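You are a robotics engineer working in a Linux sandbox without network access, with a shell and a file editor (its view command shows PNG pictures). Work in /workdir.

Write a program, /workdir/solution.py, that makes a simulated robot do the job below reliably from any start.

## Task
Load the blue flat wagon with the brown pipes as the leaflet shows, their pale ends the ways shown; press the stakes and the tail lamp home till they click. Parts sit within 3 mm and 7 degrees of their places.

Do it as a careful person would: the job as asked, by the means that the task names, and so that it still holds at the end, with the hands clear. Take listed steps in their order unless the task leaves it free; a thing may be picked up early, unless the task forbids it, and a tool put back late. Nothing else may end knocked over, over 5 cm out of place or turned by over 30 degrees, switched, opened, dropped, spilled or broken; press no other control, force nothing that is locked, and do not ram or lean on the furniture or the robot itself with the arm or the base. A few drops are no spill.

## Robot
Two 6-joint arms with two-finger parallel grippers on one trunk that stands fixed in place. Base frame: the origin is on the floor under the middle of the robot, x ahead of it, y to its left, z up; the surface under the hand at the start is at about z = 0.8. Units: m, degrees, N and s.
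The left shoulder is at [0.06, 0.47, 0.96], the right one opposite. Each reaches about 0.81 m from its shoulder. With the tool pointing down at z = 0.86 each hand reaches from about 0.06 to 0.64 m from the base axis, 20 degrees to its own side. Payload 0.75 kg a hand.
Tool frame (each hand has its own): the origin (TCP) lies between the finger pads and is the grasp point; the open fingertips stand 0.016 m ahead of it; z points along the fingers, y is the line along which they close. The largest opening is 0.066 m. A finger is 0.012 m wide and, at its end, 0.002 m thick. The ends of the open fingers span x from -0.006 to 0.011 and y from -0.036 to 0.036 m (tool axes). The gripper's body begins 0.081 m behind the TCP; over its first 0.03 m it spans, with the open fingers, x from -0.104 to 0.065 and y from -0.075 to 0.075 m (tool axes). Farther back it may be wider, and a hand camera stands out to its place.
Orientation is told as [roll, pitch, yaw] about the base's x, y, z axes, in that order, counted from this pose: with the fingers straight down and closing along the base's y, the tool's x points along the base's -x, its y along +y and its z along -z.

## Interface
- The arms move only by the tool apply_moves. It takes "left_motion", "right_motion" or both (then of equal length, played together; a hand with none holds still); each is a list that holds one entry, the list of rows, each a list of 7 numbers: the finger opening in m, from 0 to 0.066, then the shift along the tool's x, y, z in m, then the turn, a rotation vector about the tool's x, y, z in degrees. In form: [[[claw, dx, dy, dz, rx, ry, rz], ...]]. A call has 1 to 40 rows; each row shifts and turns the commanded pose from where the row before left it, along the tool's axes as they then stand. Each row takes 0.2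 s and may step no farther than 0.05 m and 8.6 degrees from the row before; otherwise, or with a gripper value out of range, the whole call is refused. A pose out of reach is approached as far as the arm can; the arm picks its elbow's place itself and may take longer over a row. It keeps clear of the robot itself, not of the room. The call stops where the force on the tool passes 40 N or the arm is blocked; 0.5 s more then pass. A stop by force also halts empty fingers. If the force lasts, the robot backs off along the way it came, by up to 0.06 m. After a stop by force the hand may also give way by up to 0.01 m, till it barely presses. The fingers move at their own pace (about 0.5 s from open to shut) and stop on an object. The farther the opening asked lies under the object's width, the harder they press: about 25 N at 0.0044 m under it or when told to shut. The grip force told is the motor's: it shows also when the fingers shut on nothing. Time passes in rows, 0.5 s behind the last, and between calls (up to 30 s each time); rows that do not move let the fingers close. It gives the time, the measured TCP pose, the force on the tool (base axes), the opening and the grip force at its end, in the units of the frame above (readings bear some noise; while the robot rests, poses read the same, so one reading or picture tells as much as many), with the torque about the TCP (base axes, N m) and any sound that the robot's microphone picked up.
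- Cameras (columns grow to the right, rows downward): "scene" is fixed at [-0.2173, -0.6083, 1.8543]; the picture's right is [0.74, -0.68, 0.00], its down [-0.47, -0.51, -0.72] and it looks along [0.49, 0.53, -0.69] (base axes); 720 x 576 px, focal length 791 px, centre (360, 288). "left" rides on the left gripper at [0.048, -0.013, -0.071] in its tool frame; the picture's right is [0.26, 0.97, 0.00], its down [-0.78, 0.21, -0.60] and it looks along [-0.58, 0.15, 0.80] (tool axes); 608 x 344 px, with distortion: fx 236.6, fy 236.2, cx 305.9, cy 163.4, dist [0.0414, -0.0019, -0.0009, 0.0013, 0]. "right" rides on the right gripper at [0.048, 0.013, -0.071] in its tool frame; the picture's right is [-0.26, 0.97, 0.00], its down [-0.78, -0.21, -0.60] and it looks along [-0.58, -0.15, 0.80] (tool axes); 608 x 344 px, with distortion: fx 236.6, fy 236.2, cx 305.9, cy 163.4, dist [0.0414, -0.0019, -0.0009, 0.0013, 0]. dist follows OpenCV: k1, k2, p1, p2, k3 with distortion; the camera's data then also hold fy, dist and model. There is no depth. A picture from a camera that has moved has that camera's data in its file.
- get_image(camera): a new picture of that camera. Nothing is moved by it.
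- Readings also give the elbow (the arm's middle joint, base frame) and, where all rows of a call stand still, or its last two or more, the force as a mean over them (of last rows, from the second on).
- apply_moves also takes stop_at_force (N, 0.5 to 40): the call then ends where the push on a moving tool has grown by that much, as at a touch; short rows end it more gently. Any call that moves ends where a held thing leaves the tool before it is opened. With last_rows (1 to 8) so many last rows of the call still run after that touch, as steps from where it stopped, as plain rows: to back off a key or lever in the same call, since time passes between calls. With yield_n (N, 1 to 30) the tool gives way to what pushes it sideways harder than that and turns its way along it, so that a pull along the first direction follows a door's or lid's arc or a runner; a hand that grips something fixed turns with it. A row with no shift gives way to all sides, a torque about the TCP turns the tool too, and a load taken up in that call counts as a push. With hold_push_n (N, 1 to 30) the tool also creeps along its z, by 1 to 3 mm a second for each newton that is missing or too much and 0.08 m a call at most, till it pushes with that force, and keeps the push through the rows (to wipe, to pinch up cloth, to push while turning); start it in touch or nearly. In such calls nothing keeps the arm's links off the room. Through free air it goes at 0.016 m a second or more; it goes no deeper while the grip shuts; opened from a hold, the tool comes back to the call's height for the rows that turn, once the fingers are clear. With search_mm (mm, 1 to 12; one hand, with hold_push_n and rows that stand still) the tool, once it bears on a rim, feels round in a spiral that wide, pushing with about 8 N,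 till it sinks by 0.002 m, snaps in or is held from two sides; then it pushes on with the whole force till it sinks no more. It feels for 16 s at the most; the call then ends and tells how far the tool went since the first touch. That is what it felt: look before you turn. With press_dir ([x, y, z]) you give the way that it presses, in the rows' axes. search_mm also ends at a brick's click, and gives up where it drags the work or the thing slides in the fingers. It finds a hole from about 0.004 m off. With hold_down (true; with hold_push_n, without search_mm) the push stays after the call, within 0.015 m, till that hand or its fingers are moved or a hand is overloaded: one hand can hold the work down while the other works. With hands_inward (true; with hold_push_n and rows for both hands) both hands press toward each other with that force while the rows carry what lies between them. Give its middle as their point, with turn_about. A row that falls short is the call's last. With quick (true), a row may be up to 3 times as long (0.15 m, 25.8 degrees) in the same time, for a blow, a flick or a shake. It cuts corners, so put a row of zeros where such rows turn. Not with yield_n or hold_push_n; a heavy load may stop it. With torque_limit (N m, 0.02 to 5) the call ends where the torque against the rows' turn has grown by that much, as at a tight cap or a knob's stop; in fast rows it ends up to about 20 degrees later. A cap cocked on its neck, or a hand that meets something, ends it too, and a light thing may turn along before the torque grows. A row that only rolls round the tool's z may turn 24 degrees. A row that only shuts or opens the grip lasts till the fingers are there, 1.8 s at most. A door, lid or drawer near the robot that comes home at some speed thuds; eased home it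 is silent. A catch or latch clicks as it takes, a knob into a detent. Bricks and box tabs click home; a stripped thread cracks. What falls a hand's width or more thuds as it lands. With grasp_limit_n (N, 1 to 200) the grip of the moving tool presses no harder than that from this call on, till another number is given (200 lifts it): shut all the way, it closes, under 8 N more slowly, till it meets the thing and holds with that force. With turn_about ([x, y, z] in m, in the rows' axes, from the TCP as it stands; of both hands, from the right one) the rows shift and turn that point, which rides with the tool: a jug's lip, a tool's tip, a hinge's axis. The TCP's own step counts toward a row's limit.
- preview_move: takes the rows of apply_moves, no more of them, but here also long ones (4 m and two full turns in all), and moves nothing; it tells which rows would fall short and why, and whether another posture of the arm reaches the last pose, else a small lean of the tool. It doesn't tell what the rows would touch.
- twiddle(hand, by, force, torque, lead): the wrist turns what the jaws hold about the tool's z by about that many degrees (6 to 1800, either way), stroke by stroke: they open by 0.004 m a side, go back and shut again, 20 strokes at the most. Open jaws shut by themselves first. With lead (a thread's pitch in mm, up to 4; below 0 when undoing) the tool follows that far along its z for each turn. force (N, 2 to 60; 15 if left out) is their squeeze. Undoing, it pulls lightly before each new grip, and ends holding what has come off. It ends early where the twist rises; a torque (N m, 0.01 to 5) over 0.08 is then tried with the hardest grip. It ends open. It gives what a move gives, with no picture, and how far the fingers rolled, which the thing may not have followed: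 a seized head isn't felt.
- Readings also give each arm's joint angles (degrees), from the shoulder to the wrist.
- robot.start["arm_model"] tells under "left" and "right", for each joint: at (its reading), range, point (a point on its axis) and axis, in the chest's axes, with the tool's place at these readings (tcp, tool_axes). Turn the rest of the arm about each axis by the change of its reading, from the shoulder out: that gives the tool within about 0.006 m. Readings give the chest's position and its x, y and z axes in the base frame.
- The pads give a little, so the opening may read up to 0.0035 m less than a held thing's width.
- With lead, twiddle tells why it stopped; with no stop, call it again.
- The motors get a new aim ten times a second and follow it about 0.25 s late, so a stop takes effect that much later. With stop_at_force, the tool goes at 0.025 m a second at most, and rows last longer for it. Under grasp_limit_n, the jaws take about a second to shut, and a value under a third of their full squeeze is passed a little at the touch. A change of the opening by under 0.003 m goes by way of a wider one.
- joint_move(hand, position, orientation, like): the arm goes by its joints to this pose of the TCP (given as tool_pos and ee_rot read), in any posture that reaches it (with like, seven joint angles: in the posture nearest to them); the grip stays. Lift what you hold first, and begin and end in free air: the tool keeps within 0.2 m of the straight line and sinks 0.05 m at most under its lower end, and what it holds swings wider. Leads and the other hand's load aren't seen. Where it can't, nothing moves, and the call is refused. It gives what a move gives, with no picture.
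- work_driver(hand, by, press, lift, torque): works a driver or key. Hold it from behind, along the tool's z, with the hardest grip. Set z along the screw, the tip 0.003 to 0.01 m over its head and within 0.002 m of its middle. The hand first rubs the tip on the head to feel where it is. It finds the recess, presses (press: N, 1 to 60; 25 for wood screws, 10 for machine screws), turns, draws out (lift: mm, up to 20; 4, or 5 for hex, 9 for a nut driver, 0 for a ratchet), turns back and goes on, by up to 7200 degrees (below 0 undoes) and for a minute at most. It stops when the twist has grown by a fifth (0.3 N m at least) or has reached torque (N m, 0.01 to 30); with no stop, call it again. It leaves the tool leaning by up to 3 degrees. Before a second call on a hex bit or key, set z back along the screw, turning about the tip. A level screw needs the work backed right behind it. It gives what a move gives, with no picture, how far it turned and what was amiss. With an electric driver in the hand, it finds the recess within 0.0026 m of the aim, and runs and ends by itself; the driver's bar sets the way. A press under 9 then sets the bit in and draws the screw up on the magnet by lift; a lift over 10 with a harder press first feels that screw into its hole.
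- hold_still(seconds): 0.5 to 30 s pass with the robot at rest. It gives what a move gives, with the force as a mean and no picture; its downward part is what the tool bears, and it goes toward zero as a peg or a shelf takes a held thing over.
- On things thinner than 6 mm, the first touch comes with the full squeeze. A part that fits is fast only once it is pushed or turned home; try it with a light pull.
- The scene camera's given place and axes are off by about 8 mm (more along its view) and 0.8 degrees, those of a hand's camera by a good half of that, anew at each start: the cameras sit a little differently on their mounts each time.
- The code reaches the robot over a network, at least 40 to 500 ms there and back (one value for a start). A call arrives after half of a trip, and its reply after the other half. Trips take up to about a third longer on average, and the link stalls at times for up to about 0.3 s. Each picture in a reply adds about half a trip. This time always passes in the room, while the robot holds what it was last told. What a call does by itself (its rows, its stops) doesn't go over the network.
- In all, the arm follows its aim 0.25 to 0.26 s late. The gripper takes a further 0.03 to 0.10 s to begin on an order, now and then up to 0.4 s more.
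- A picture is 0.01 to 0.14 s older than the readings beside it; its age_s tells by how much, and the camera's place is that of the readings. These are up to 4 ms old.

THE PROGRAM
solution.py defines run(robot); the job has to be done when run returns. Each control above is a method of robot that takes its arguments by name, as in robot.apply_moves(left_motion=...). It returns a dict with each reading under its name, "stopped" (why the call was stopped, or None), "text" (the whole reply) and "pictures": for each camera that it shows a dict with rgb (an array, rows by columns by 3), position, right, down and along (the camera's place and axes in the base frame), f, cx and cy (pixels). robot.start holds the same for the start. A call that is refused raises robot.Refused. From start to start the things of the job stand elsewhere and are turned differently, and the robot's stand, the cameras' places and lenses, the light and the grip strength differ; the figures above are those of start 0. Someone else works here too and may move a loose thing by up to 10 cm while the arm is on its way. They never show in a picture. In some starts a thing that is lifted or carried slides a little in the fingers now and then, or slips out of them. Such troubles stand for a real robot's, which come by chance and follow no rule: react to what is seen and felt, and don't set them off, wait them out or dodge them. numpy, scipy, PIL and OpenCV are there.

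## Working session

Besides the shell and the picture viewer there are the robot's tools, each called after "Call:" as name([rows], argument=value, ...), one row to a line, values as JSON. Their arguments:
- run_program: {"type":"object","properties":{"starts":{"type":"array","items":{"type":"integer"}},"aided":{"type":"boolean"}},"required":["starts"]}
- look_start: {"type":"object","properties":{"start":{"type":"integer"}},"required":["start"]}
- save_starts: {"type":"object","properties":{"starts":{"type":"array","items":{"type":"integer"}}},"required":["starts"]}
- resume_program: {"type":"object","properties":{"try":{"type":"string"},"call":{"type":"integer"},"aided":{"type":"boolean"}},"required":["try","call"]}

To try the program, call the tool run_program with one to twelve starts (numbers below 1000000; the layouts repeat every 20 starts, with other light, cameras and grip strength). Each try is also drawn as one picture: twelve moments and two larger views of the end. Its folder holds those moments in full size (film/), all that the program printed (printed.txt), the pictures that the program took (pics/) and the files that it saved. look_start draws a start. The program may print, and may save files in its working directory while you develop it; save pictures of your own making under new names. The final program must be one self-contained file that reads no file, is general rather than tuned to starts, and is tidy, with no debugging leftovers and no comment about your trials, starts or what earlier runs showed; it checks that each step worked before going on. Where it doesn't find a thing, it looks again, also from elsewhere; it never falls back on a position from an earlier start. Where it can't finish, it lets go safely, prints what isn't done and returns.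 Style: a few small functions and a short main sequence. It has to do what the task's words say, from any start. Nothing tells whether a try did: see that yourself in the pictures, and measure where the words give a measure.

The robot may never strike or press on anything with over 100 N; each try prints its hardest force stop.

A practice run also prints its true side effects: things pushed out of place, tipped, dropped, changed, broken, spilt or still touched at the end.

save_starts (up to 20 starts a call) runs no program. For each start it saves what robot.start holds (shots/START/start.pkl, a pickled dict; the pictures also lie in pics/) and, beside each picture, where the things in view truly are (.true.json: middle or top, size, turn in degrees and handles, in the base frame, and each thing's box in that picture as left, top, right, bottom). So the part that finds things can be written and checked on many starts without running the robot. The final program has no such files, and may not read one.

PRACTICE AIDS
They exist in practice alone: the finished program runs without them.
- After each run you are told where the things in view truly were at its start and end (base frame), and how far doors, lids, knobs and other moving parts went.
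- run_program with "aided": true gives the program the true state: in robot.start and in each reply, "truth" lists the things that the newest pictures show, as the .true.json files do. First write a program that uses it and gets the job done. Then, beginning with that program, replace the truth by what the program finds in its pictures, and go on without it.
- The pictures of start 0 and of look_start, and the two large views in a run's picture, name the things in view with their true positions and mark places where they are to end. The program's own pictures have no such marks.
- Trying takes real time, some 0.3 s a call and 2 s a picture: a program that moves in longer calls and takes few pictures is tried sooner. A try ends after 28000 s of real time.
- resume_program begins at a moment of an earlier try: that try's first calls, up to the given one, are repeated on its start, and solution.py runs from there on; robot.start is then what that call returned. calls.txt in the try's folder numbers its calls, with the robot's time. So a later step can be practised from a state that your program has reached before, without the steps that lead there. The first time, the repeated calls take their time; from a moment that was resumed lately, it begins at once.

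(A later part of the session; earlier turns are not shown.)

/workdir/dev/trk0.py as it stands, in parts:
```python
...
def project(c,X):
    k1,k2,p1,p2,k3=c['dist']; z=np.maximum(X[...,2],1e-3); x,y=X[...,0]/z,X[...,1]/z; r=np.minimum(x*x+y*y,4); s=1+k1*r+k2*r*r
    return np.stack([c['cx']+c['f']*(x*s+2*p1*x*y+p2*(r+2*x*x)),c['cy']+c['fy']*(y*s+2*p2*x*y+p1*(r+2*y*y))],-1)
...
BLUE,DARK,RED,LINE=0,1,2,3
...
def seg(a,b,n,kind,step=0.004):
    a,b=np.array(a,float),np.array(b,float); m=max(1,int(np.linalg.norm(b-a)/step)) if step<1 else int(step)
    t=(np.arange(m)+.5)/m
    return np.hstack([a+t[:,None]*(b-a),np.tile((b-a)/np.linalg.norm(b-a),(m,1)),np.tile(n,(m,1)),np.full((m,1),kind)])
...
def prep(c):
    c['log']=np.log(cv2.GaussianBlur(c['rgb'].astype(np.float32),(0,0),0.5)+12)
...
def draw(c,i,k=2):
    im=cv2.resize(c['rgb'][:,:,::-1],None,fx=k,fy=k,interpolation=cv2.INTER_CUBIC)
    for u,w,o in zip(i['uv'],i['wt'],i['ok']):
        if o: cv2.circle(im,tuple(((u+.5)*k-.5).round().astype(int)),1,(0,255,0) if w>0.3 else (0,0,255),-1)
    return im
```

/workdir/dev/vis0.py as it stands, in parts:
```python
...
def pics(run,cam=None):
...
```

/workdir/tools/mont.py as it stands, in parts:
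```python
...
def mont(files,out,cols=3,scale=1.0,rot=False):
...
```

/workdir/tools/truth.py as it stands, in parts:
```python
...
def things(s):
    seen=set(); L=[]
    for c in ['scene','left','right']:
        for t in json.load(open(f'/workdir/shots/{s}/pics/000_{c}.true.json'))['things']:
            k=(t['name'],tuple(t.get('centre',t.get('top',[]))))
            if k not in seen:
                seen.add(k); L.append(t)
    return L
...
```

```bash
cd /workdir && cat dev/vis0.py dev/trk0.py dev/e3.py tools/truth.py tools/mont.py dev/a5.py
```

```text
from lib import *
def Kof(c): return np.array([[c['f'],0,c['cx']],[0,c.get('fy',c['f']),c['cy']],[0,0,1]]),np.array(c.get('dist',np.zeros(5)),float)
def pics(run,cam=None):
    log=pickle.load(open(f'/workdir/runs/{run}/log.pkl','rb')); out={}; L={}; last=log[0][2]; n=0
    for nm,k,r in log:
        if nm in('cmd','note'): continue
        if nm!='start': n+=1
        if 'left_tool_pos' in r: last=r
        for cn,c in r.get('pictures',{}).items():
            if (cam is None or cn==cam) and nm!='start': L.setdefault(cn,[]).append(dict(c,cam=cn,read=last,truth=r.get('truth')))
    for cn in L:
        fs=sorted(f for f in os.listdir(f'/workdir/runs/{run}/pics') if f.endswith(cn+'.png') and not f.startswith('000'))
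        for f,c in zip(fs,L[cn]): out[int(f.split('_')[0])]=c
    return out
def pose_of(c): return np.array([c['right'],c['down'],c['along']]).T,np.array(c['position'])
def proj(c,R,p,P):
    K,D=Kof(c); X=(np.atleast_2d(P)-p)@R
    return cv2.projectPoints(X,np.zeros(3),np.zeros(3),K,D)[0][:,0]
def ortho(c,R,p,z,x0,x1,y0,y1,res):
    X,Y=np.meshgrid(np.arange(x0,x1,res),np.arange(y0,y1,res),indexing='ij')
    uv=proj(c,R,p,np.stack([X.ravel(),Y.ravel(),np.full(X.size,z)],1)).reshape(*X.shape,2).astype(np.float32)
    return cv2.remap(c['rgb'][:,:,::-1],uv[...,0],uv[...,1],cv2.INTER_CUBIC)
from vis0 import *
from scipy.ndimage import gaussian_filter1d
def project(c,X):
    k1,k2,p1,p2,k3=c['dist']; z=np.maximum(X[...,2],1e-3); x,y=X[...,0]/z,X[...,1]/z; r=np.minimum(x*x+y*y,4); s=1+k1*r+k2*r*r
    return np.stack([c['cx']+c['f']*(x*s+2*p1*x*y+p2*(r+2*x*x)),c['cy']+c['fy']*(y*s+2*p2*x*y+p1*(r+2*y*y))],-1)
# kinds: colour weights, order
BLUE,DARK,RED,LINE=0,1,2,3
KW=np.array([[-1,0,1],[-1/3,-1/3,-1/3],[1,-1,0],[1/3,1/3,1/3.]]); KS=np.array([0.5,0.5,0.7,0.12])
def seg(a,b,n,kind,step=0.004):
    a,b=np.array(a,float),np.array(b,float); m=max(1,int(np.linalg.norm(b-a)/step)) if step<1 else int(step)
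    t=(np.arange(m)+.5)/m
    return np.hstack([a+t[:,None]*(b-a),np.tile((b-a)/np.linalg.norm(b-a),(m,1)),np.tile(n,(m,1)),np.full((m,1),kind)])
def circ(c,r,kind,m=16):
    a=np.arange(m)*2*np.pi/m; u=np.stack([np.cos(a),np.sin(a),0*a],1)
    return np.hstack([c+r*u,np.cross([0,0,1],u),-u,np.full((m,1),kind)])
G0=dict(b=42,zd=864,xi=42,xo=44,yi=109,yo=110,pitch=10,ph=0,rh=4.3,ro=7,ly=-100,lr=8,lz=864.3,zt=877,a=38)
def model(G):
    g={k:v/1000 for k,v in G.items()}; z=g['zd']; E=[]
    for s in(-1,1):
        for y0,y1,m in[(-.105,-.055,12),(-.03,.03,15),(.055,.105,12)]:
            E+=[seg([s*g['xi'],y0,z],[s*g['xi'],y1,z],[s,0,0],BLUE,m),seg([s*g['xo'],y0,z],[s*g['xo'],y1,z],[-s,0,0],BLUE,m)]
        E+=[seg([-.04,s*g['yi'],z],[.04,s*g['yi'],z],[0,s,0],BLUE),seg([-.04,s*g['yo'],z],[.04,s*g['yo'],z],[0,-s,0],BLUE)]
        for t in(-1,1):
            c=np.array([t*g['a'],s*g['b'],g['zt']]); E+=[circ(c,g['rh'],DARK,20),circ(c,g['ro'],BLUE,20)]
    for k in range(-10,11):
        if abs(k) not in(4,5): y=k*g['pitch']+g['ph']; E.append(seg([-.04,y,z],[.04,y,z],[0,1,0],LINE,12))
    E.append(circ(np.array([0,g['ly'],g['lz']]),g['lr'],RED,20))
    return np.vstack(E)
def prep(c):
    c['log']=np.log(cv2.GaussianBlur(c['rgb'].astype(np.float32),(0,0),0.5)+12)
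def profiles(c,E,R,p,L):
    uv=project(c,(E[:,:3]-p)@R); tg=project(c,(E[:,:3]+1e-4*E[:,3:6]-p)@R)-uv; tg/=np.linalg.norm(tg,axis=1,keepdims=True)+1e-12
    n=np.stack([-tg[:,1],tg[:,0]],1); n*=np.sign(((project(c,(E[:,:3]+1e-4*E[:,6:9]-p)@R)-uv)*n).sum(1))[:,None]
    t=np.arange(-L-3,L+3.1,0.5); pr=0
    for k in(-1.2,0,1.2):
        xy=(uv[:,None]+t[None,:,None]*n[:,None]+k*tg[:,None]).astype(np.float32)
        pr=pr+cv2.remap(c['log'],xy[...,0],xy[...,1],cv2.INTER_LINEAR,borderMode=cv2.BORDER_REPLICATE)/3
    kind=E[:,9].astype(int); f=np.einsum('nmc,nc->nm',pr,KW[kind])
    r=np.where((kind==LINE)[:,None],gaussian_filter1d(f,1.5,axis=1,order=2)*10,gaussian_filter1d(f,1.2,axis=1,order=1)*6)/KS[kind][:,None]
    ok=(uv[:,0]>2)&(uv[:,0]<605)&(uv[:,1]>2)&(uv[:,1]<341)&(((E[:,:3]-p)@R)[:,2]>0.02)
    ok&=pr[:,len(t)//2-6:len(t)//2+7].mean(2).max(1)>np.log(12+45)
    return uv,n,t[6:-6],r[:,6:-6],ok
def jac(c,P,R,p,n):
    X=(P-p)@R; J=[]; u=project(c,X)
    for i in range(3): J.append(((project(c,(P-p-1e-5*np.eye(3)[i])@R)-u)*n).sum(1)/1e-5)
    J=np.array(J).T
    return np.hstack([J,np.cross(P-p,J)])
def track(c,E,R,p,sig=(5,4,3,2,2,1.5,1.2,1,1,0.8,0.8,0.8)):
    for s in sig:
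        uv,n,t,r,ok=profiles(c,E,R,p,int(3*s+1)); r=np.clip(r,0,None)
        peak=(r>=np.roll(r,1,1))&(r>=np.roll(r,-1,1)); peak[:,[0,-1]]=False
        den=np.roll(r,1,1)+np.roll(r,-1,1)-2*r
        tt=t+0.5*np.where(peak,0.5*(np.roll(r,1,1)-np.roll(r,-1,1))/np.minimum(den,-1e-9),0)
        w=peak*np.minimum(r,0.7)**2*np.exp(-0.5*(tt/s)**2)*ok[:,None]
        res=(w*tt).sum(1)/(w.sum(1)+1e-9); wt=w.sum(1)/(w.sum(1)+0.15)
        J=jac(c,E[:,:3],R,p,n); H=J.T@(J*wt[:,None])+np.diag([1e4]*3+[1e2]*3)
        dx=np.linalg.solve(H,J.T@(wt*res)); p=p+dx[:3]; R=Rot.from_rotvec(dx[3:]).as_matrix()@R
    return R,p,dict(uv=uv,n=n,res=res,wt=wt,ok=ok,J=J,H=H)
def draw(c,i,k=2):
    im=cv2.resize(c['rgb'][:,:,::-1],None,fx=k,fy=k,interpolation=cv2.INTER_CUBIC)
    for u,w,o in zip(i['uv'],i['wt'],i['ok']):
        if o: cv2.circle(im,tuple(((u+.5)*k-.5).round().astype(int)),1,(0,255,0) if w>0.3 else (0,0,255),-1)
    return im
def run(robot):
    d=Dev(robot)
    try:
        jm(d,'right',[0.25,-0.25,1.05],rpy(0,0,0))
        jm(d,'left',[0.25,0.2,1.05],rpy(0,0,0))
        sgo(d,'left',[0.3,0.1,1.04],rpy(0,0,0),g=0.022)
        sgo(d,'right',[0.3,-0.07,1.02],rpy(0,-54,90)); d.pic('right')
        sgo(d,'left',[0.3,0.1,1.04],rpy(0,0,-45)); d.pic('right')
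        sgo(d,'left',[0.3,0.1,1.04],rpy(0,0,-90)); d.pic('right')
        sgo(d,'left',[0.3,0.1,1.04],rpy(0,0,-90),g=0.066); d.pic('right')
        sgo(d,'left',[0.3,0.1,1.04],rpy(0,-60,-90),g=0.022); d.pic('right'); d.pic('left'); d.pic('scene')
    finally: d.save()
import json,glob,itertools,pickle,sys
def things(s):
    seen=set(); L=[]
    for c in ['scene','left','right']:
        for t in json.load(open(f'/workdir/shots/{s}/pics/000_{c}.true.json'))['things']:
            k=(t['name'],tuple(t.get('centre',t.get('top',[]))))
            if k not in seen:
                seen.add(k); L.append(t)
    return L
if __name__=='__main__':
  for s in range(3,20):
    L=things(s)
    st=pickle.load(open(f'/workdir/shots/{s}/start.pkl','rb'))
    print('== start',s, st['left_tool_pos'],st['right_tool_pos'],st['chest position'],st['pictures']['scene']['position'],st['pictures']['scene']['f'], st['arm_model']['left']['point'][1])
    for t in L:
        if 'size' not in t: print('   ??',t)
    L=[t for t in L if 'size' in t]
    L.sort(key=lambda t:(t['name'],t['centre']))
    for n,g in itertools.groupby(L,key=lambda t:t['name']):
        g=list(g)
        print('  ',n[-6:],' | '.join('%.3f %.3f %.3f y%.0f'%(*t['centre'],t['yaw']) for t in (g if 'sad' in n else g[:1])), len(g))
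import cv2,numpy as np,sys,glob,os
def mont(files,out,cols=3,scale=1.0,rot=False):
    ims=[]
    for f in files:
        im=cv2.imread(f) if isinstance(f,str) else f
        if rot: im=im[::-1,::-1].copy()
        im=cv2.resize(im,None,fx=scale,fy=scale,interpolation=cv2.INTER_CUBIC)
        if isinstance(f,str): cv2.putText(im,os.path.basename(f)[:-4],(5,20),0,0.6,(0,255,255),2)
        ims.append(im)
    h=max(i.shape[0] for i in ims); w=max(i.shape[1] for i in ims)
    ims=[cv2.copyMakeBorder(i,0,h-i.shape[0],0,w-i.shape[1],0) for i in ims]
    while len(ims)%cols: ims.append(np.zeros_like(ims[0]))
    cv2.imwrite(out,np.vstack([np.hstack(ims[i:i+cols]) for i in range(0,len(ims),cols)]))
if __name__=='__main__':
    mont(sys.argv[3:],'/tmp/a.png',int(sys.argv[1]),float(sys.argv[2]))
from trk0 import *
from scipy.optimize import least_squares
out,G=pickle.load(open('poses0.pkl','rb')); PP={r:pics(r,'left') for r in {k[0] for k in out}}
E=model(G)
MR=np.array([[0.2555,0.9668,0.0005],[-0.776,0.2055,-0.5963],[-0.577,0.152,0.8025]]).T; MR=Rot.from_matrix(MR).as_matrix(); MP=np.array([0.0481,-0.0128,-0.0702])
def tool_of(c):
    R,p=pose_of(c); R=Rot.from_matrix(R).as_matrix()@MR.T; return p-R@MP,R
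def grav(h,q):
    def U(q):
        R=rz(SG[h]*q[0])@ry(q[1]); e=R@[0.06,0,0.3]; p,T=fk(h,q); w=p-T[:,2]*HAND-SH[h]
        return 0.8*e[2]/2+0.9*(e[2]+w[2])/2+0.9*(w+T[:,2]*0.08)[2]
    return np.array([-(U(q+1e-5*np.eye(6)[i])-U(q))/1e-5 for i in range(6)])*9.81
for run in sorted(PP):
    D=[]
    for (r,n),(R,p,W) in out.items():
        if r!=run: continue
        c=PP[r][n]; prep(c); R,p,i=track(c,E,R,p,(1,0.8))
        if i['wt'].sum()<100 or i['wt'].sum()/i['ok'].sum()<0.48: continue
        q=ik('left',*tool_of(c)); D.append((n,q,grav('left',q),R,p+W,np.linalg.cholesky(i['H']/20).T))
    def pred(x,q,g):
        p,R=fk('left',q+x[:6]+np.r_[0,x[12:16],0]*g); return R@Rot.from_rotvec(x[9:12]).as_matrix()@MR,p+R@(MP+x[6:9])+x[16:19]
    def errs(x):
        o=[]
        for n,q,g,R,p,L in D:
            Rp,pp=pred(x,q,g); o.append(np.r_[p-pp,Rot.from_matrix(R@Rp.T).as_rotvec()])
        return np.array(o)
    for name,sg in [('offs',[.05]*6+[.004]*3+[.007]*3+[1e-6]*4+[1e-6]*3),('offs+base',[.05]*6+[.004]*3+[.007]*3+[1e-6]*4+[2e-2]*3),('offs+grav',[.05]*6+[.004]*3+[.007]*3+[2e-2]*4+[1e-6]*3),('all',[.05]*6+[.004]*3+[.007]*3+[2e-2]*4+[2e-2]*3)]:
        s=least_squares(lambda x:np.r_[np.concatenate([d[5]@e for d,e in zip(D,errs(x))]),x/sg*0.5],np.zeros(19),loss='soft_l1',x_scale=0.01); x=s.x; e=errs(x)
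        et=np.array([ee[:3]+np.cross(ee[3:],d[3][:,2]*0.1) for d,ee in zip(D,e)])
        print(run,name,len(D),'cost %.0f'%s.cost,'rms at tool',(et.std(0)*1e3).round(2),np.degrees(e[:,3:].std(0)).round(2))
        print('    q',np.degrees(x[:6]).round(2),'mount',(x[6:9]*1e3).round(1),np.degrees(x[9:12]).round(2),'k',np.degrees(x[12:16]).round(2),'base',(x[16:]*1e3).round(1))
    print([(d[0],*(a*1e3).round(1).tolist()) for d,a in zip(D,et) if np.abs(a).max()>0.0006])
```

View /workdir/start0/pics/000_scene.png

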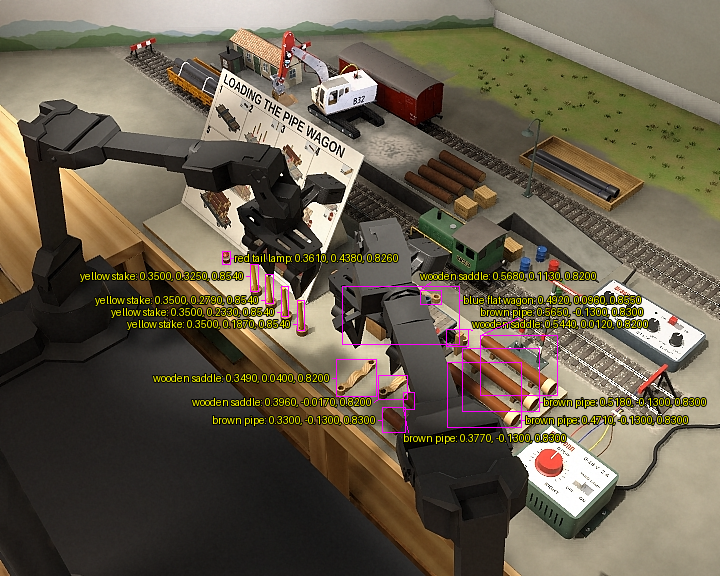

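```bash
cd /workdir && ls runs runs/004_start19 runs/004_start19/pics | head -90 | tr '\n' ' '; cat tools/leaf.py | head -40; cat dev/e2.py; ls pics
```

```text
runs: 002_start2 003_start3 004_start19 004_start3 005_start3 006_start3  runs/004_start19: calls.txt film film.png log.pkl pics printed.txt solution.py  runs/004_start19/pics: 000_left.json 000_left.png 000_right.json 000_right.png 000_scene.json 000_scene.png 004_left.json 004_left.png 007_left.json 007_left.png 009_left.json 009_left.png 011_left.json 011_left.png 013_left.json 013_left.png 016_left.json 016_left.png 018_left.json 018_left.png 020_left.json 020_left.png 023_left.json 023_left.png 025_left.json 025_left.png 027_left.json 027_left.png 030_left.json 030_left.png 032_left.json 032_left.png 034_left.json 034_left.png 037_left.json 037_left.png 039_left.json 039_left.png 042_left.json 042_left.png 044_left.json 044_left.png 047_left.json 047_left.png 049_left.json 049_left.png 052_left.json 052_left.png 054_left.json 054_left.png 056_left.json 056_left.png 059_left.json 059_left.png 061_left.json 061_left.png 063_left.json 063_left.png 064_scene.json 064_scene.png 067_left.json 067_left.png 072_left.json 072_left.png 076_left.json 076_left.png 081_left.json 081_left.png 085_left.json 085_left.png 090_left.json 090_left.png import cv2,numpy as np,pickle
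ref=cv2.imread('/workdir/shots/2/pics/000_scene.png')
src=np.float32([[18/3.4,568/3.4+160],[1037/3.4,50/3.4+160],[1330/3.4,720/3.4+160],[505/3.4,1414/3.4+160]])
W,H=720,500
Hr=cv2.getPerspectiveTransform(src,np.float32([[0,0],[W,0],[W,H],[0,H]]))
R=cv2.warpPerspective(ref,Hr,(W,H),flags=cv2.INTER_CUBIC)
sift=cv2.SIFT_create()
def feats(im):
    return sift.detectAndCompute(cv2.cvtColor(im,cv2.COLOR_BGR2GRAY),None)
import sys; sys.path.insert(0,'/workdir/tools')
from truth import things
def off(s):
    p=[t['centre'] for t in things(s) if t['name']=='brown pipe']; p.sort(); return np.array([p[0][0],p[0][1],0])
def cam(s): return pickle.load(open(f'/workdir/shots/{s}/start.pkl','rb'))['pictures']['scene']
def ray(c,uv): return c['along']+c['right']*(uv[0]-c['cx'])/c['f']+c['down']*(uv[1]-c['cy'])/c['f']
def proj(c,P):
    d=P-c['position']; return np.stack([c['cx']+c['f']*(d@c['right'])/(d@c['along']),c['cy']+c['f']*(d@c['down'])/(d@c['along'])],-1)
c=cam(2)
b=[c['position']+ray(c,u)*(0.814-c['position'][2])/ray(c,u)[2] for u in src[2:]]
print(b)
# top corners: same y as the bottom ones
t=[c['position']+ray(c,u)*(y-c['position'][1])/ray(c,u)[1] for u,y in zip(src[:2],(b[1][1],b[0][1]))]
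print(t, off(2))
P=np.array(t+b)-off(2)
out=[]
for s in range(20):
    c=cam(s); im=c['rgb'][:,:,::-1]
    uv=proj(c,P+off(s)).astype(np.float32)
    Hs=cv2.getPerspectiveTransform(uv,np.float32([[0,0],[W,0],[W,H],[0,H]]))
    o=cv2.warpPerspective(im,Hs,(W,H),flags=cv2.INTER_CUBIC); cv2.putText(o,str(s),(5,490),0,1,(0,0,255),2); out.append(o)
sel=[1,4,8,11,13,15,17,18,14]
cv2.imwrite('/tmp/a.png',np.vstack([np.hstack([out[i] for i in sel[k*3:k*3+3]]) for k in range(3)]))
def run(robot):
    d=Dev(robot); rng=np.random.default_rng(0)
    W=np.array([t['centre'] for t in robot.start['truth'] if t['name']=='yellow stake']); W=np.array([W[0,0]+0.142,W[:,1].min()-0.091,0]); print(W)
    try:
        jm(d,'right',[0.3,-0.3,1.08],rpy(0,0,0))
        jm(d,'left',W+[-0.1,0,1.05],rpy(0,0,0))
        views=[((-0.12,0,1.0),(0,0,0)),((-0.06,0,0.98),(0,0,0)),((-0.02,0.0,0.95),(0,0,0)),((0.0,0.0,0.92),(0,0,0)),((-0.03,-0.07,0.92),(0,-8,0)),((-0.04,0.035,0.92),(0,0,0)),((-0.09,0,0.90),(0,-30,0)),((-0.07,-0.05,0.89),(0,-40,0)),((-0.02,0,0.93),(0,0,-45)),((0,0,0.93),(0,0,-90)),((0,-0.05,0.92),(-10,0,-90)),((0,-0.08,0.90),(-20,0,-90)),((-0.1,-0.05,0.9),(0,0,-45)),((-0.12,-0.05,0.87),(0,0,-45)),((-0.12,-0.04,0.87),(0,0,0)),((-0.10,-0.07,0.87),(0,0,-90)),((-0.10,-0.1,0.9),(-10,0,-90)),((-0.05,-0.04,0.96),(0,0,0)),((-0.03,-0.04,0.96),(0,0,50)),((-0.01,-0.02,0.93),(0,0,90)),((-0.13,0,0.96),(0,0,0)),((-0.15,0.13,0.95),(0,0,0)),((-0.15,0.16,0.93),(0,0,0)),((-0.14,0.26,0.95),(0,0,0)),((-0.14,0.28,0.88),(0,0,0)),((-0.14,0.28,1.0),(0,0,0)),((-0.14,0.0,1.05),(0,0,0))]
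        for p,e in views:
            if sgo(d,'left',W+p,rpy(*e)): d.pic('left')
        d.pic('scene')
        for c in [W+[-0.02,0,0.96],W+[-0.14,0.0,0.96]]:
            sgo(d,'left',c,rpy(0,0,0)); p=c.copy()
            for i in range(30):
                p=c+0.8*(p-c)+rng.normal(size=3)*0.005
                sgo(d,'left',p,rpy(*rng.normal(size=3)*1.5))
                if i%3==0: d.pic('left')
        sgo(d,'left',[0.2,0.3,1.05],rpy(0,0,0))
        for p,e in [((-0.1,-0.226,0.95),(0,0,0)),((-0.1,-0.226,0.89),(0,0,0)),((-0.1,-0.226,0.9),(0,0,90)),((-0.1,-0.28,0.88),(0,0,90)),((-0.04,-0.16,0.92),(15,0,90)),((-0.04,-0.1,0.94),(30,0,60)),((-0.06,-0.07,0.92),(40,-10,60)),((-0.1,-0.15,1.0),(0,0,60))]:
            if sgo(d,'right',W+p,rpy(*e)): d.pic('right')
    finally: d.save()
```

```bash
cd /workdir && python - <<'E'
import sys; sys.path.insert(0,'tools')
from truth import things
import numpy as np
Wm={0:(.492,.096),1:(.492,.096),4:(.492,.096),6:(.492,.096),7:(.492,.096),12:(.492,.096),18:(.492,.096),2:(.542,.146),15:(.542,.146),3:(.442,.096),5:(.442,.096),9:(.442,.096),10:(.442,.096),16:(.442,.096),8:(.542,.196),11:(.592,.096),13:(.542,.096),14:(.442,.146),19:(.442,.146),17:(.492,.146)}
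for s in range(20):
    L=[t for t in things(s) if 'size' in t]; W=np.array(Wm[s])
    f=lambda n:[t for t in L if n in t['name']]
    print(s,Wm[s],'sad',' '.join('(%d,%d,%d)'%(*((np.array(t['centre'][:2])-W)*1e3).round(),t['yaw']) for t in f('saddle')),'lamp',' '.join('(%d,%d)'%tuple(((np.array(t['centre'][:2])-W)*1e3).round()) for t in f('lamp')),'npipe',len(f('pipe')),'nst',len(f('stake')), [tuple(((np.array(t['centre'][:2])-W)*1e3).round().astype(int).tolist()) for t in f('pipe') if abs(t['centre'][1]-W[1]+.226)>.002])
print(things(0)[0])
E
```

```text
0 (0.492, 0.096) sad (76,17,28) (-143,-56,-85) (52,-84,2) (-96,-113,89) lamp (-131,342) npipe 6 nst 4 []
1 (0.492, 0.096) sad (-89,39,-76) (-161,1,176) (-128,-64,-90) (86,-45,154) lamp (-160,361) npipe 6 nst 4 []
2 (0.542, 0.146) sad (-113,43,-122) (-128,-16,-90) (-116,-75,76) (-128,-112,-90) lamp (-151,304) npipe 6 nst 4 []
3 (0.442, 0.096) sad (-96,78,163) (-128,-16,-90) (-128,-64,-90) (-128,-112,-90) lamp (-128,266) npipe 6 nst 4 []
4 (0.492, 0.096) sad (-128,32,-90) (-128,-16,-90) (-88,-60,93) (-128,-112,-90) lamp (-134,359) npipe 6 nst 4 []
5 (0.442, 0.096) sad (-135,364,-10) (-128,-16,-90) (-128,-64,-90) (-128,-112,-90) lamp (-82,108) npipe 6 nst 4 []
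6 (0.492, 0.096) sad (-126,19,81) (-128,-16,-90) (73,-78,36) (-143,-78,-100) lamp (-142,284) npipe 7 nst 4 [(-45, 124)]
7 (0.492, 0.096) sad (-114,43,-124) (-128,-16,-90) (-128,-64,-90) (85,-6,-9) lamp (-108,112) npipe 6 nst 4 [(74, -138)]
8 (0.542, 0.196) sad (-63,64,-160) (86,-5,-149) (-144,18,-46) (-154,-113,-108) lamp (-162,322) npipe 6 nst 4 []
9 (0.442, 0.096) sad (-56,-83,-1) (-128,-16,-90) (-128,-64,-90) (-128,-112,-90) lamp (-89,74) npipe 6 nst 4 []
10 (0.442, 0.096) sad (77,-5,-16) (-139,22,-156) (-128,-64,-90) (-128,-112,-90) lamp (-92,29) npipe 6 nst 4 []
11 (0.592, 0.096) sad (-159,41,100) (-128,-16,-90) (-128,-64,-90) (-128,-112,-90) lamp (-117,370) npipe 6 nst 4 []
12 (0.492, 0.096) sad (85,-101,-123) (-128,-16,-90) (-128,-64,-90) (-99,18,-97) lamp (-140,318) npipe 6 nst 4 []
13 (0.542, 0.096) sad (-89,47,67) (-128,-16,-90) (-152,-79,99) (-128,-112,-90) lamp (-133,327) npipe 6 nst 4 [(93, -52), (87, -249)]
14 (0.442, 0.146) sad (-128,32,-90) (-128,-16,-90) (-128,-64,-90) (73,-93,28) lamp (-132,368) npipe 6 nst 4 []
15 (0.542, 0.146) sad (-128,32,-90) (-128,-16,-90) (-128,-64,-90) (-97,-126,94) lamp (-149,324) npipe 6 nst 4 []
16 (0.442, 0.096) sad (-88,58,44) (-161,-27,80) (-138,-74,-97) lamp (-160,334) npipe 6 nst 4 []
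17 (0.492, 0.146) sad (-86,67,-15) (-128,-16,-90) (-158,-62,73) (-128,-112,-90) lamp (-140,260) npipe 6 nst 4 []
18 (0.492, 0.096) sad (-101,66,5) (-128,-16,-90) (-128,-64,-90) (-128,-112,-90) lamp (-125,379) npipe 6 nst 4 []
19 (0.442, 0.146) sad (-128,32,-90) (-128,-16,-90) (72,-70,9) (-152,-63,-80) lamp (-118,319) npipe 6 nst 4 [(-68, -253)]
{'name': 'brown pipe', 'centre': [0.33, -0.13, 0.83], 'size': [0.15, 0.025, 0.026], 'yaw': -90.0, 'tilt': 0, 'foot_top_z': [0.817, 0.843], 'box': [382, 407, 405, 432]}
```

```bash
cd /workdir && python - <<'E'
import sys; sys.path.insert(0,'tools')
from truth import things
for s in (6,7,13,19):
    for t in things(s):
        if 'pipe' in t['name'] or 'size' not in t: print(s,t['name'],t.get('centre'),t.get('size'),t.get('yaw'))
print({t['name'] for s in range(20) for t in things(s)})
E
python tools/mont.py 2 1.0 shots/6/pics/000_scene.png shots/7/pics/000_scene.png shots/13/pics/000_scene.png shots/19/pics/000_scene.png
```

```text
6 brown pipe [0.33, -0.13, 0.83] [0.15, 0.025, 0.026] -90.0
6 brown pipe [0.377, -0.13, 0.83] [0.15, 0.025, 0.026] -90.0
6 brown pipe [0.424, -0.13, 0.83] [0.15, 0.025, 0.026] -90.0
6 brown pipe [0.471, -0.13, 0.83] [0.15, 0.025, 0.026] -90.0
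6 brown pipe [0.518, -0.13, 0.83] [0.15, 0.025, 0.026] -90.0
6 brown pipe [0.565, -0.13, 0.83] [0.15, 0.025, 0.026] -90.0
6 pipe loading board [0.447, 0.22, 0.831] [0.88, 0.29, 0.063] -90.0
7 brown pipe [0.33, -0.13, 0.83] [0.15, 0.025, 0.026] -90.0
7 brown pipe [0.377, -0.13, 0.83] [0.15, 0.025, 0.026] -90.0
7 brown pipe [0.424, -0.13, 0.83] [0.15, 0.025, 0.026] -90.0
7 brown pipe [0.471, -0.13, 0.83] [0.15, 0.025, 0.026] -90.0
7 brown pipe [0.518, -0.13, 0.83] [0.15, 0.025, 0.026] -90.0
7 brown pipe [0.566, -0.042, 0.828] [0.15, 0.025, 0.026] -91.0
7 signal arm [0.611, -0.158, 1.0] None None
13 brown pipe [0.38, -0.13, 0.83] [0.15, 0.025, 0.026] -90.0
13 brown pipe [0.427, -0.13, 0.83] [0.15, 0.025, 0.026] -90.0
13 brown pipe [0.474, -0.13, 0.83] [0.15, 0.025, 0.026] -90.0
13 brown pipe [0.521, -0.13, 0.83] [0.15, 0.025, 0.026] -90.0
13 brown pipe [0.635, 0.044, 0.825] [0.15, 0.025, 0.026] 74.0
13 brown pipe [0.629, -0.153, 0.825] [0.15, 0.025, 0.026] -35.0
19 brown pipe [0.28, -0.08, 0.83] [0.15, 0.025, 0.026] -90.0
19 brown pipe [0.327, -0.08, 0.83] [0.15, 0.025, 0.026] -90.0
19 brown pipe [0.374, -0.107, 0.83] [0.15, 0.025, 0.026] -90.0
19 brown pipe [0.421, -0.08, 0.83] [0.15, 0.025, 0.026] -90.0
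19 brown pipe [0.468, -0.08, 0.83] [0.15, 0.025, 0.026] -90.0
19 brown pipe [0.515, -0.08, 0.83] [0.15, 0.025, 0.026] -90.0
{'signal arm', 'brown pipe', 'blue flat wagon first wheelset', 'blue flat wagon', 'pipe loading board', 'yellow stake', 'red tail lamp', 'wooden saddle'}
```

View /tmp/a.png

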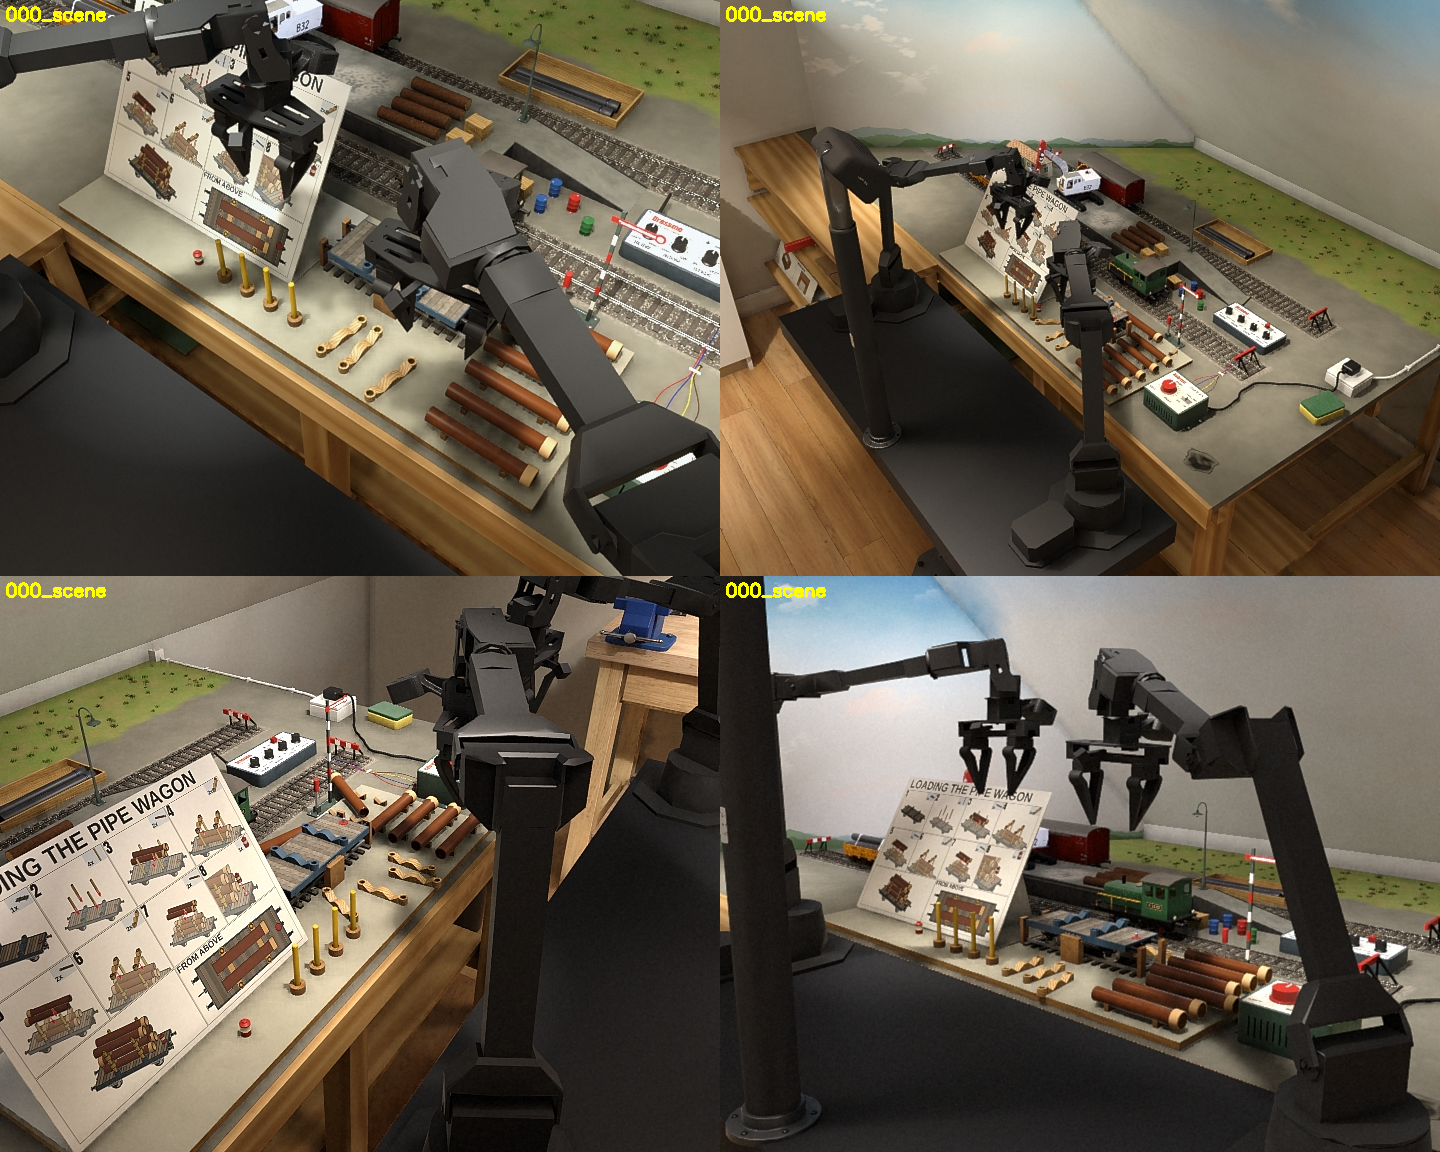

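```bash
cd /workdir
ls runs/004_start19/pics/*right.png; python tools/mont.py 3 1.0 runs/004_start19/pics/{011,023,032,034,037,039,052,054,059}_left.png
```

```text
runs/004_start19/pics/000_right.png
runs/004_start19/pics/160_right.png
runs/004_start19/pics/163_right.png
runs/004_start19/pics/165_right.png
runs/004_start19/pics/167_right.png
runs/004_start19/pics/170_right.png
```

View /tmp/a.png

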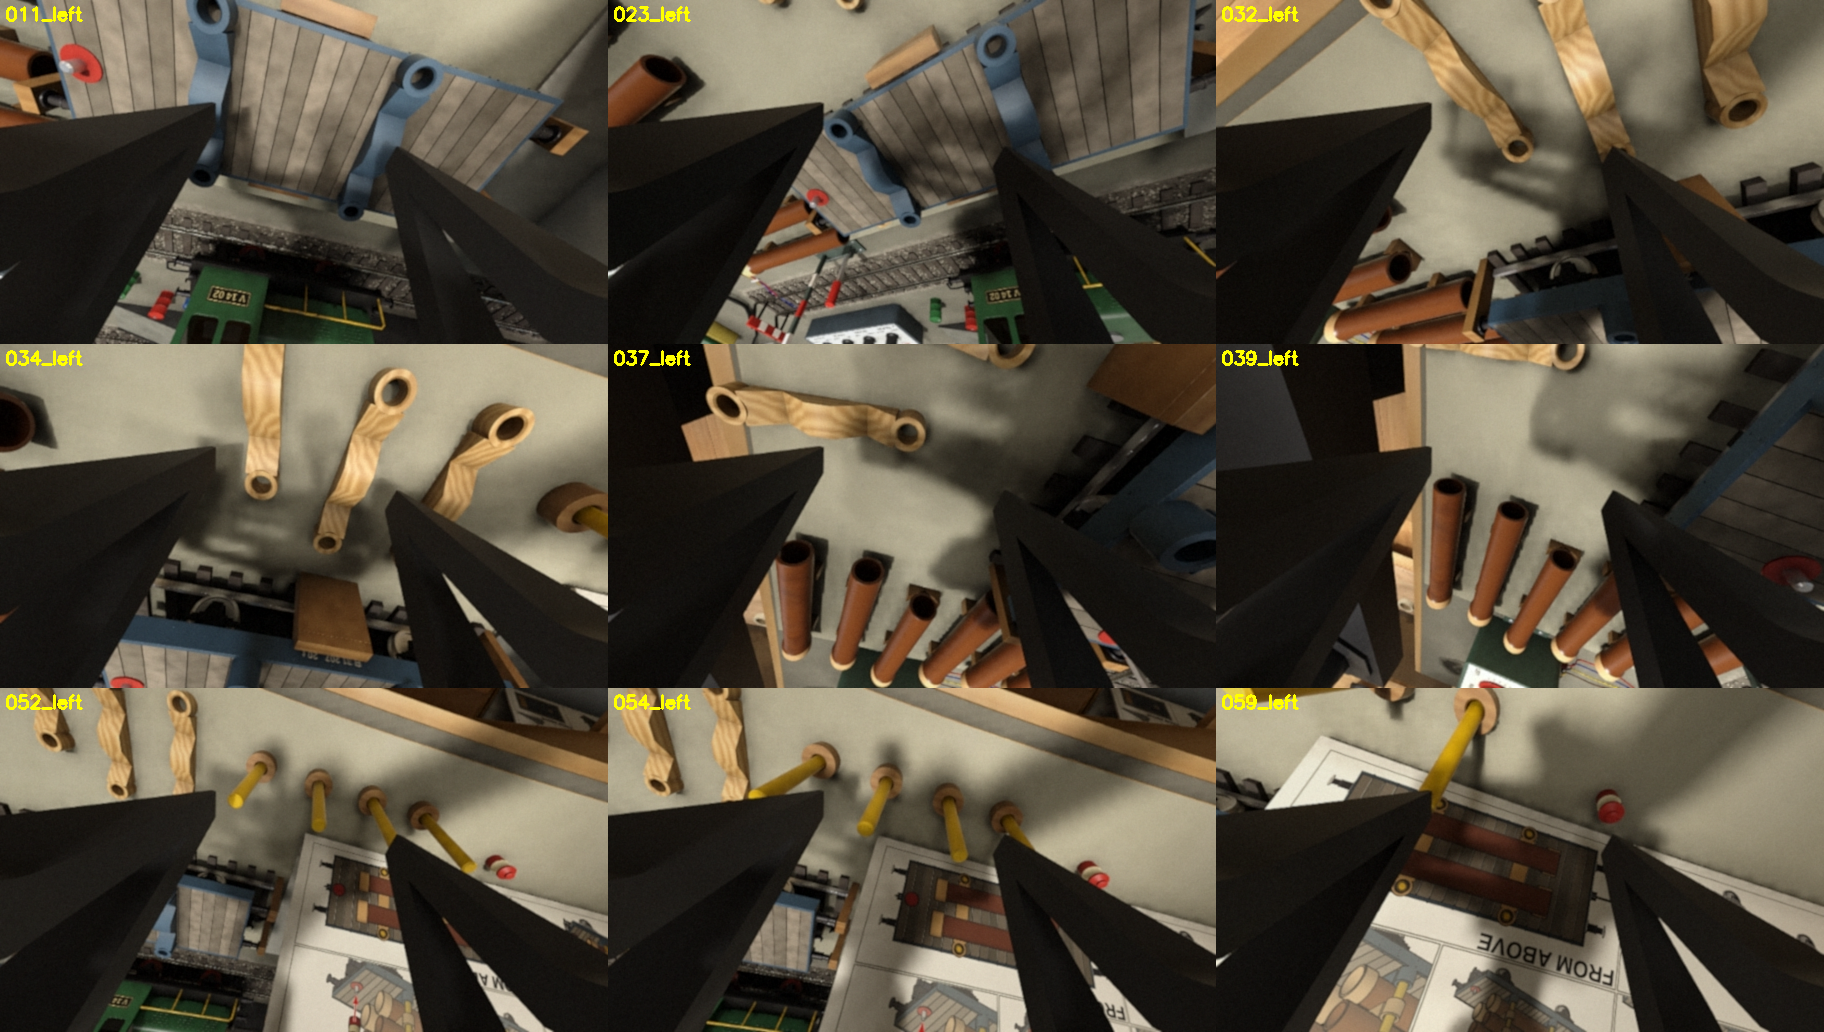

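```bash
cd /workdir && python - <<'E'
import cv2,numpy as np,sys
sys.path.insert(0,'tools')
from mont import mont
def crop(f,u,v,w=150,h=110,k=4):
    im=cv2.imread(f'runs/{f}.png'); c=im[max(v,0):v+h,max(u,0):u+w]
    return cv2.resize(c,None,fx=k,fy=k,interpolation=cv2.INTER_CUBIC)
r='004_start19/pics/'
mont([crop(r+'034_left',340,15),crop(r+'037_left',90,15),crop(r+'032_left',450,20),crop(r+'059_left',180,0),crop(r+'059_left',350,80,75,55,8),crop(r+'011_left',40,25,75,55,8),crop(r+'011_left',380,45,75,55,8),crop(r+'054_left',230,70),crop(r+'037_left',220,50)],'/tmp/a.png',3)
E
```

```text
(no output)
```

View /tmp/a.png

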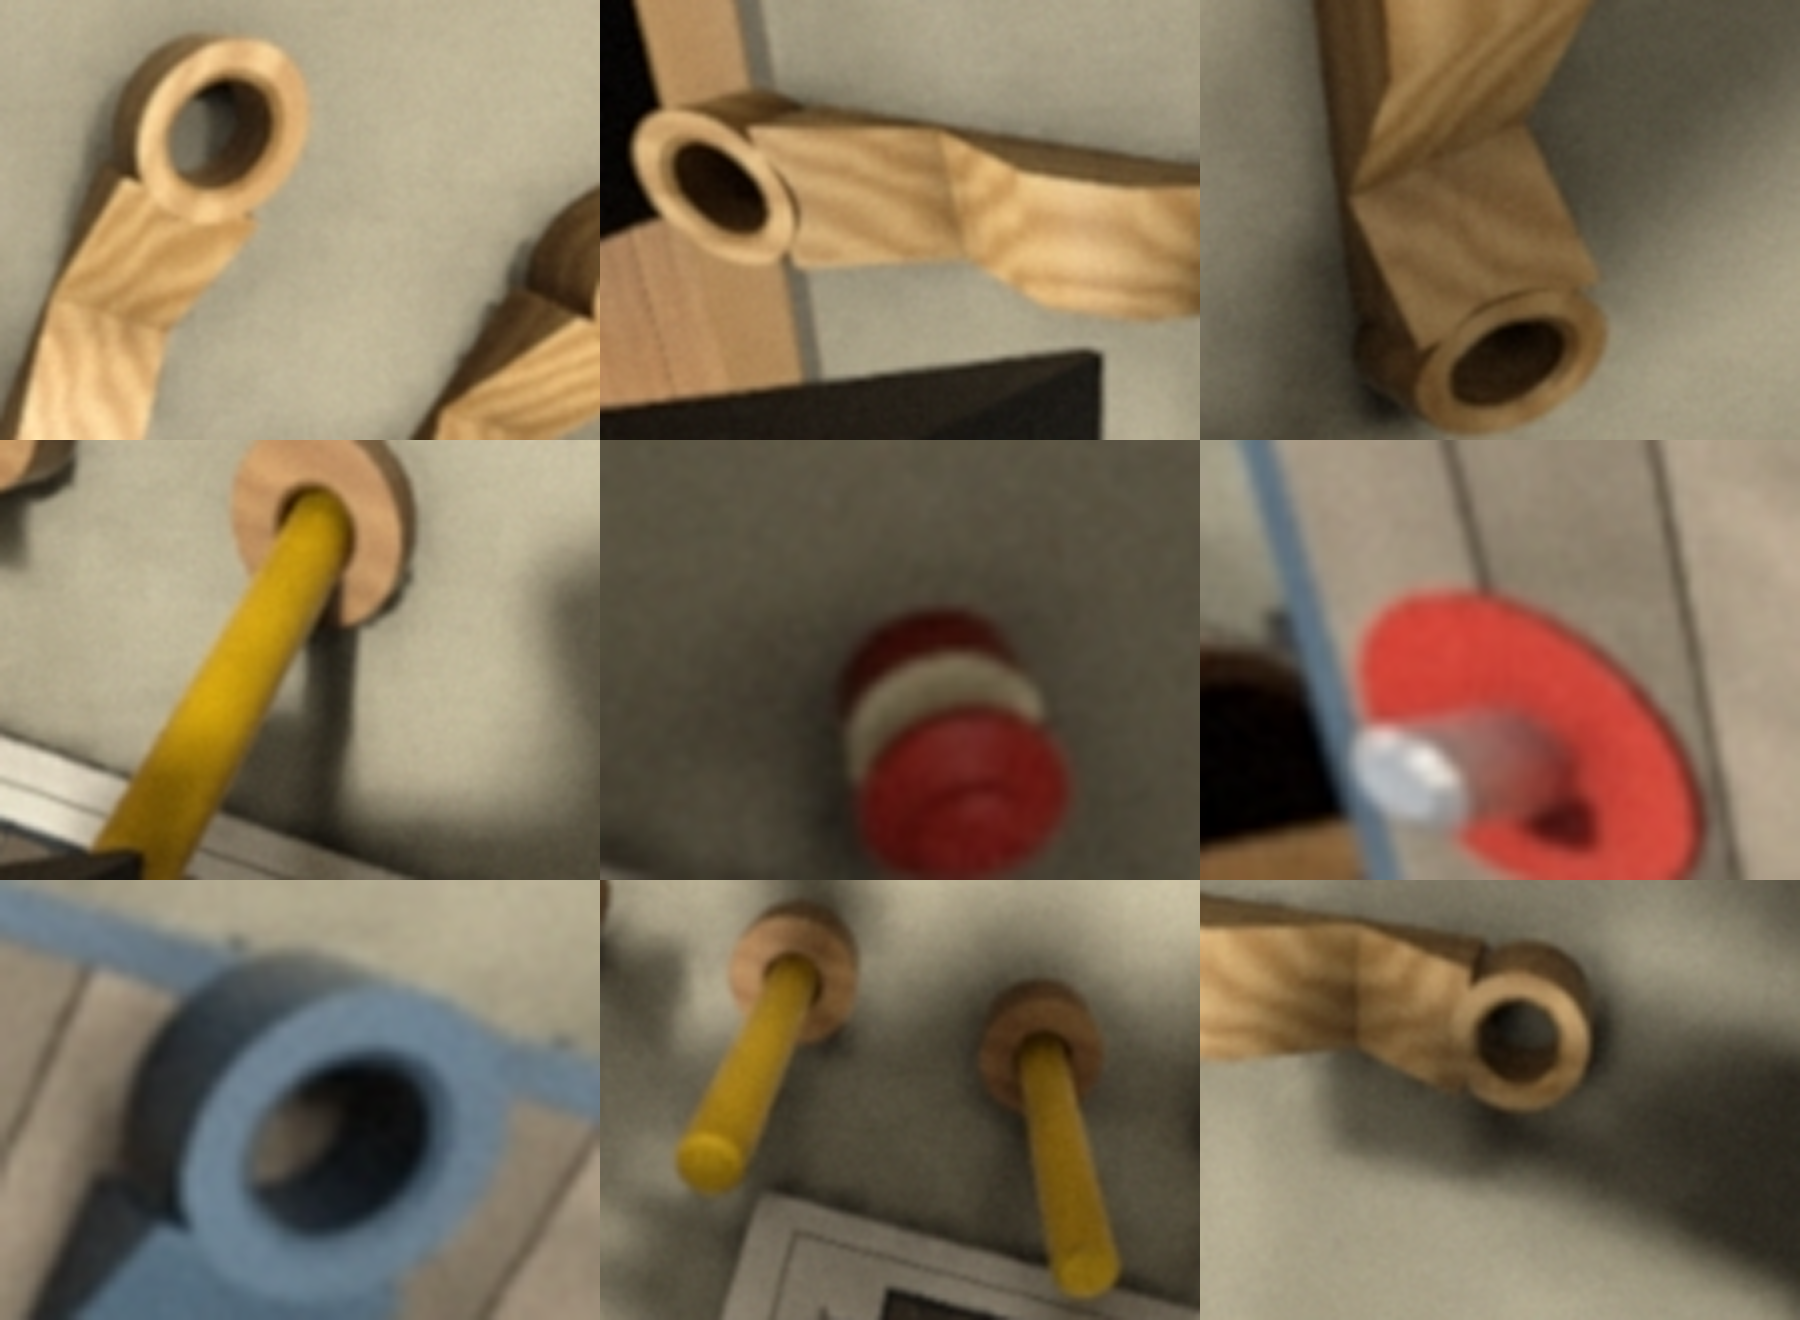

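```bash
cd /workdir/dev && cat > f1.py <<'E'
from trk0 import *
from scipy.optimize import least_squares
import sys; sys.path.insert(0,'../tools')
from mont import mont
MN={'left':(np.array([0.0481,-0.0128,-0.0702]),Rot.from_rotvec([-0.5437,-0.4198,1.2636]).as_matrix()),'right':(np.array([0.0477,0.0128,-0.0707]),Rot.from_rotvec([-0.4477,-0.5828,1.7606]).as_matrix())}
D=[]
for s in range(20):
    st=pickle.load(open(f'../shots/{s}/start.pkl','rb'))
    for h in('left','right'): D.append((s,h,st[h+'_width'],st['pictures'][h]))
P=pics('005_start3','left')
for n in(7,10,14): D.append((3,'left',P[n]['read']['left_width'],P[n]))
G=dict(xa=9,xb=-1,zt=16,t0=1.5,x1=17,t1=11,x2=-8,y2=0,x3=25,t3=19)
def fmodel(G,w):
    g={k:v/1000 for k,v in G.items()}; E=[]
    for s in(-1,1):
        y=s*w/2
        E+=[seg([g['xa'],y+s*g['t0'],g['zt']],[g['x1'],y+s*g['t1'],-.006],[-1,0,0],DARK,14),
            seg([g['x1'],y+s*g['t1'],-.006],[g['x3'],y+s*g['t3'],-.03],[-1,0,0],DARK,10),
            seg([g['xa'],y,g['zt']],[g['xb'],y,g['zt']],[0,s,0],DARK,8),
            seg([g['xb'],y,g['zt']],[g['x2'],y+s*g['y2'],-.006],[1,0,0],DARK,14)]
    return np.vstack(E)
if __name__=='__main__':
    ims=[]
    for s,h,w,c in D[:9]+D[-3:]:
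        prep(c); p,R=MN[h]; E=fmodel(G,w); uv=project(c,(E[:,:3]-p)@R)
        im=draw(c,dict(uv=uv,wt=np.ones(len(uv)),ok=np.ones(len(uv))),1); ims.append(im)
    mont(ims,'/tmp/a.png',3)
E
python f1.py
```

```text
(no output)
```

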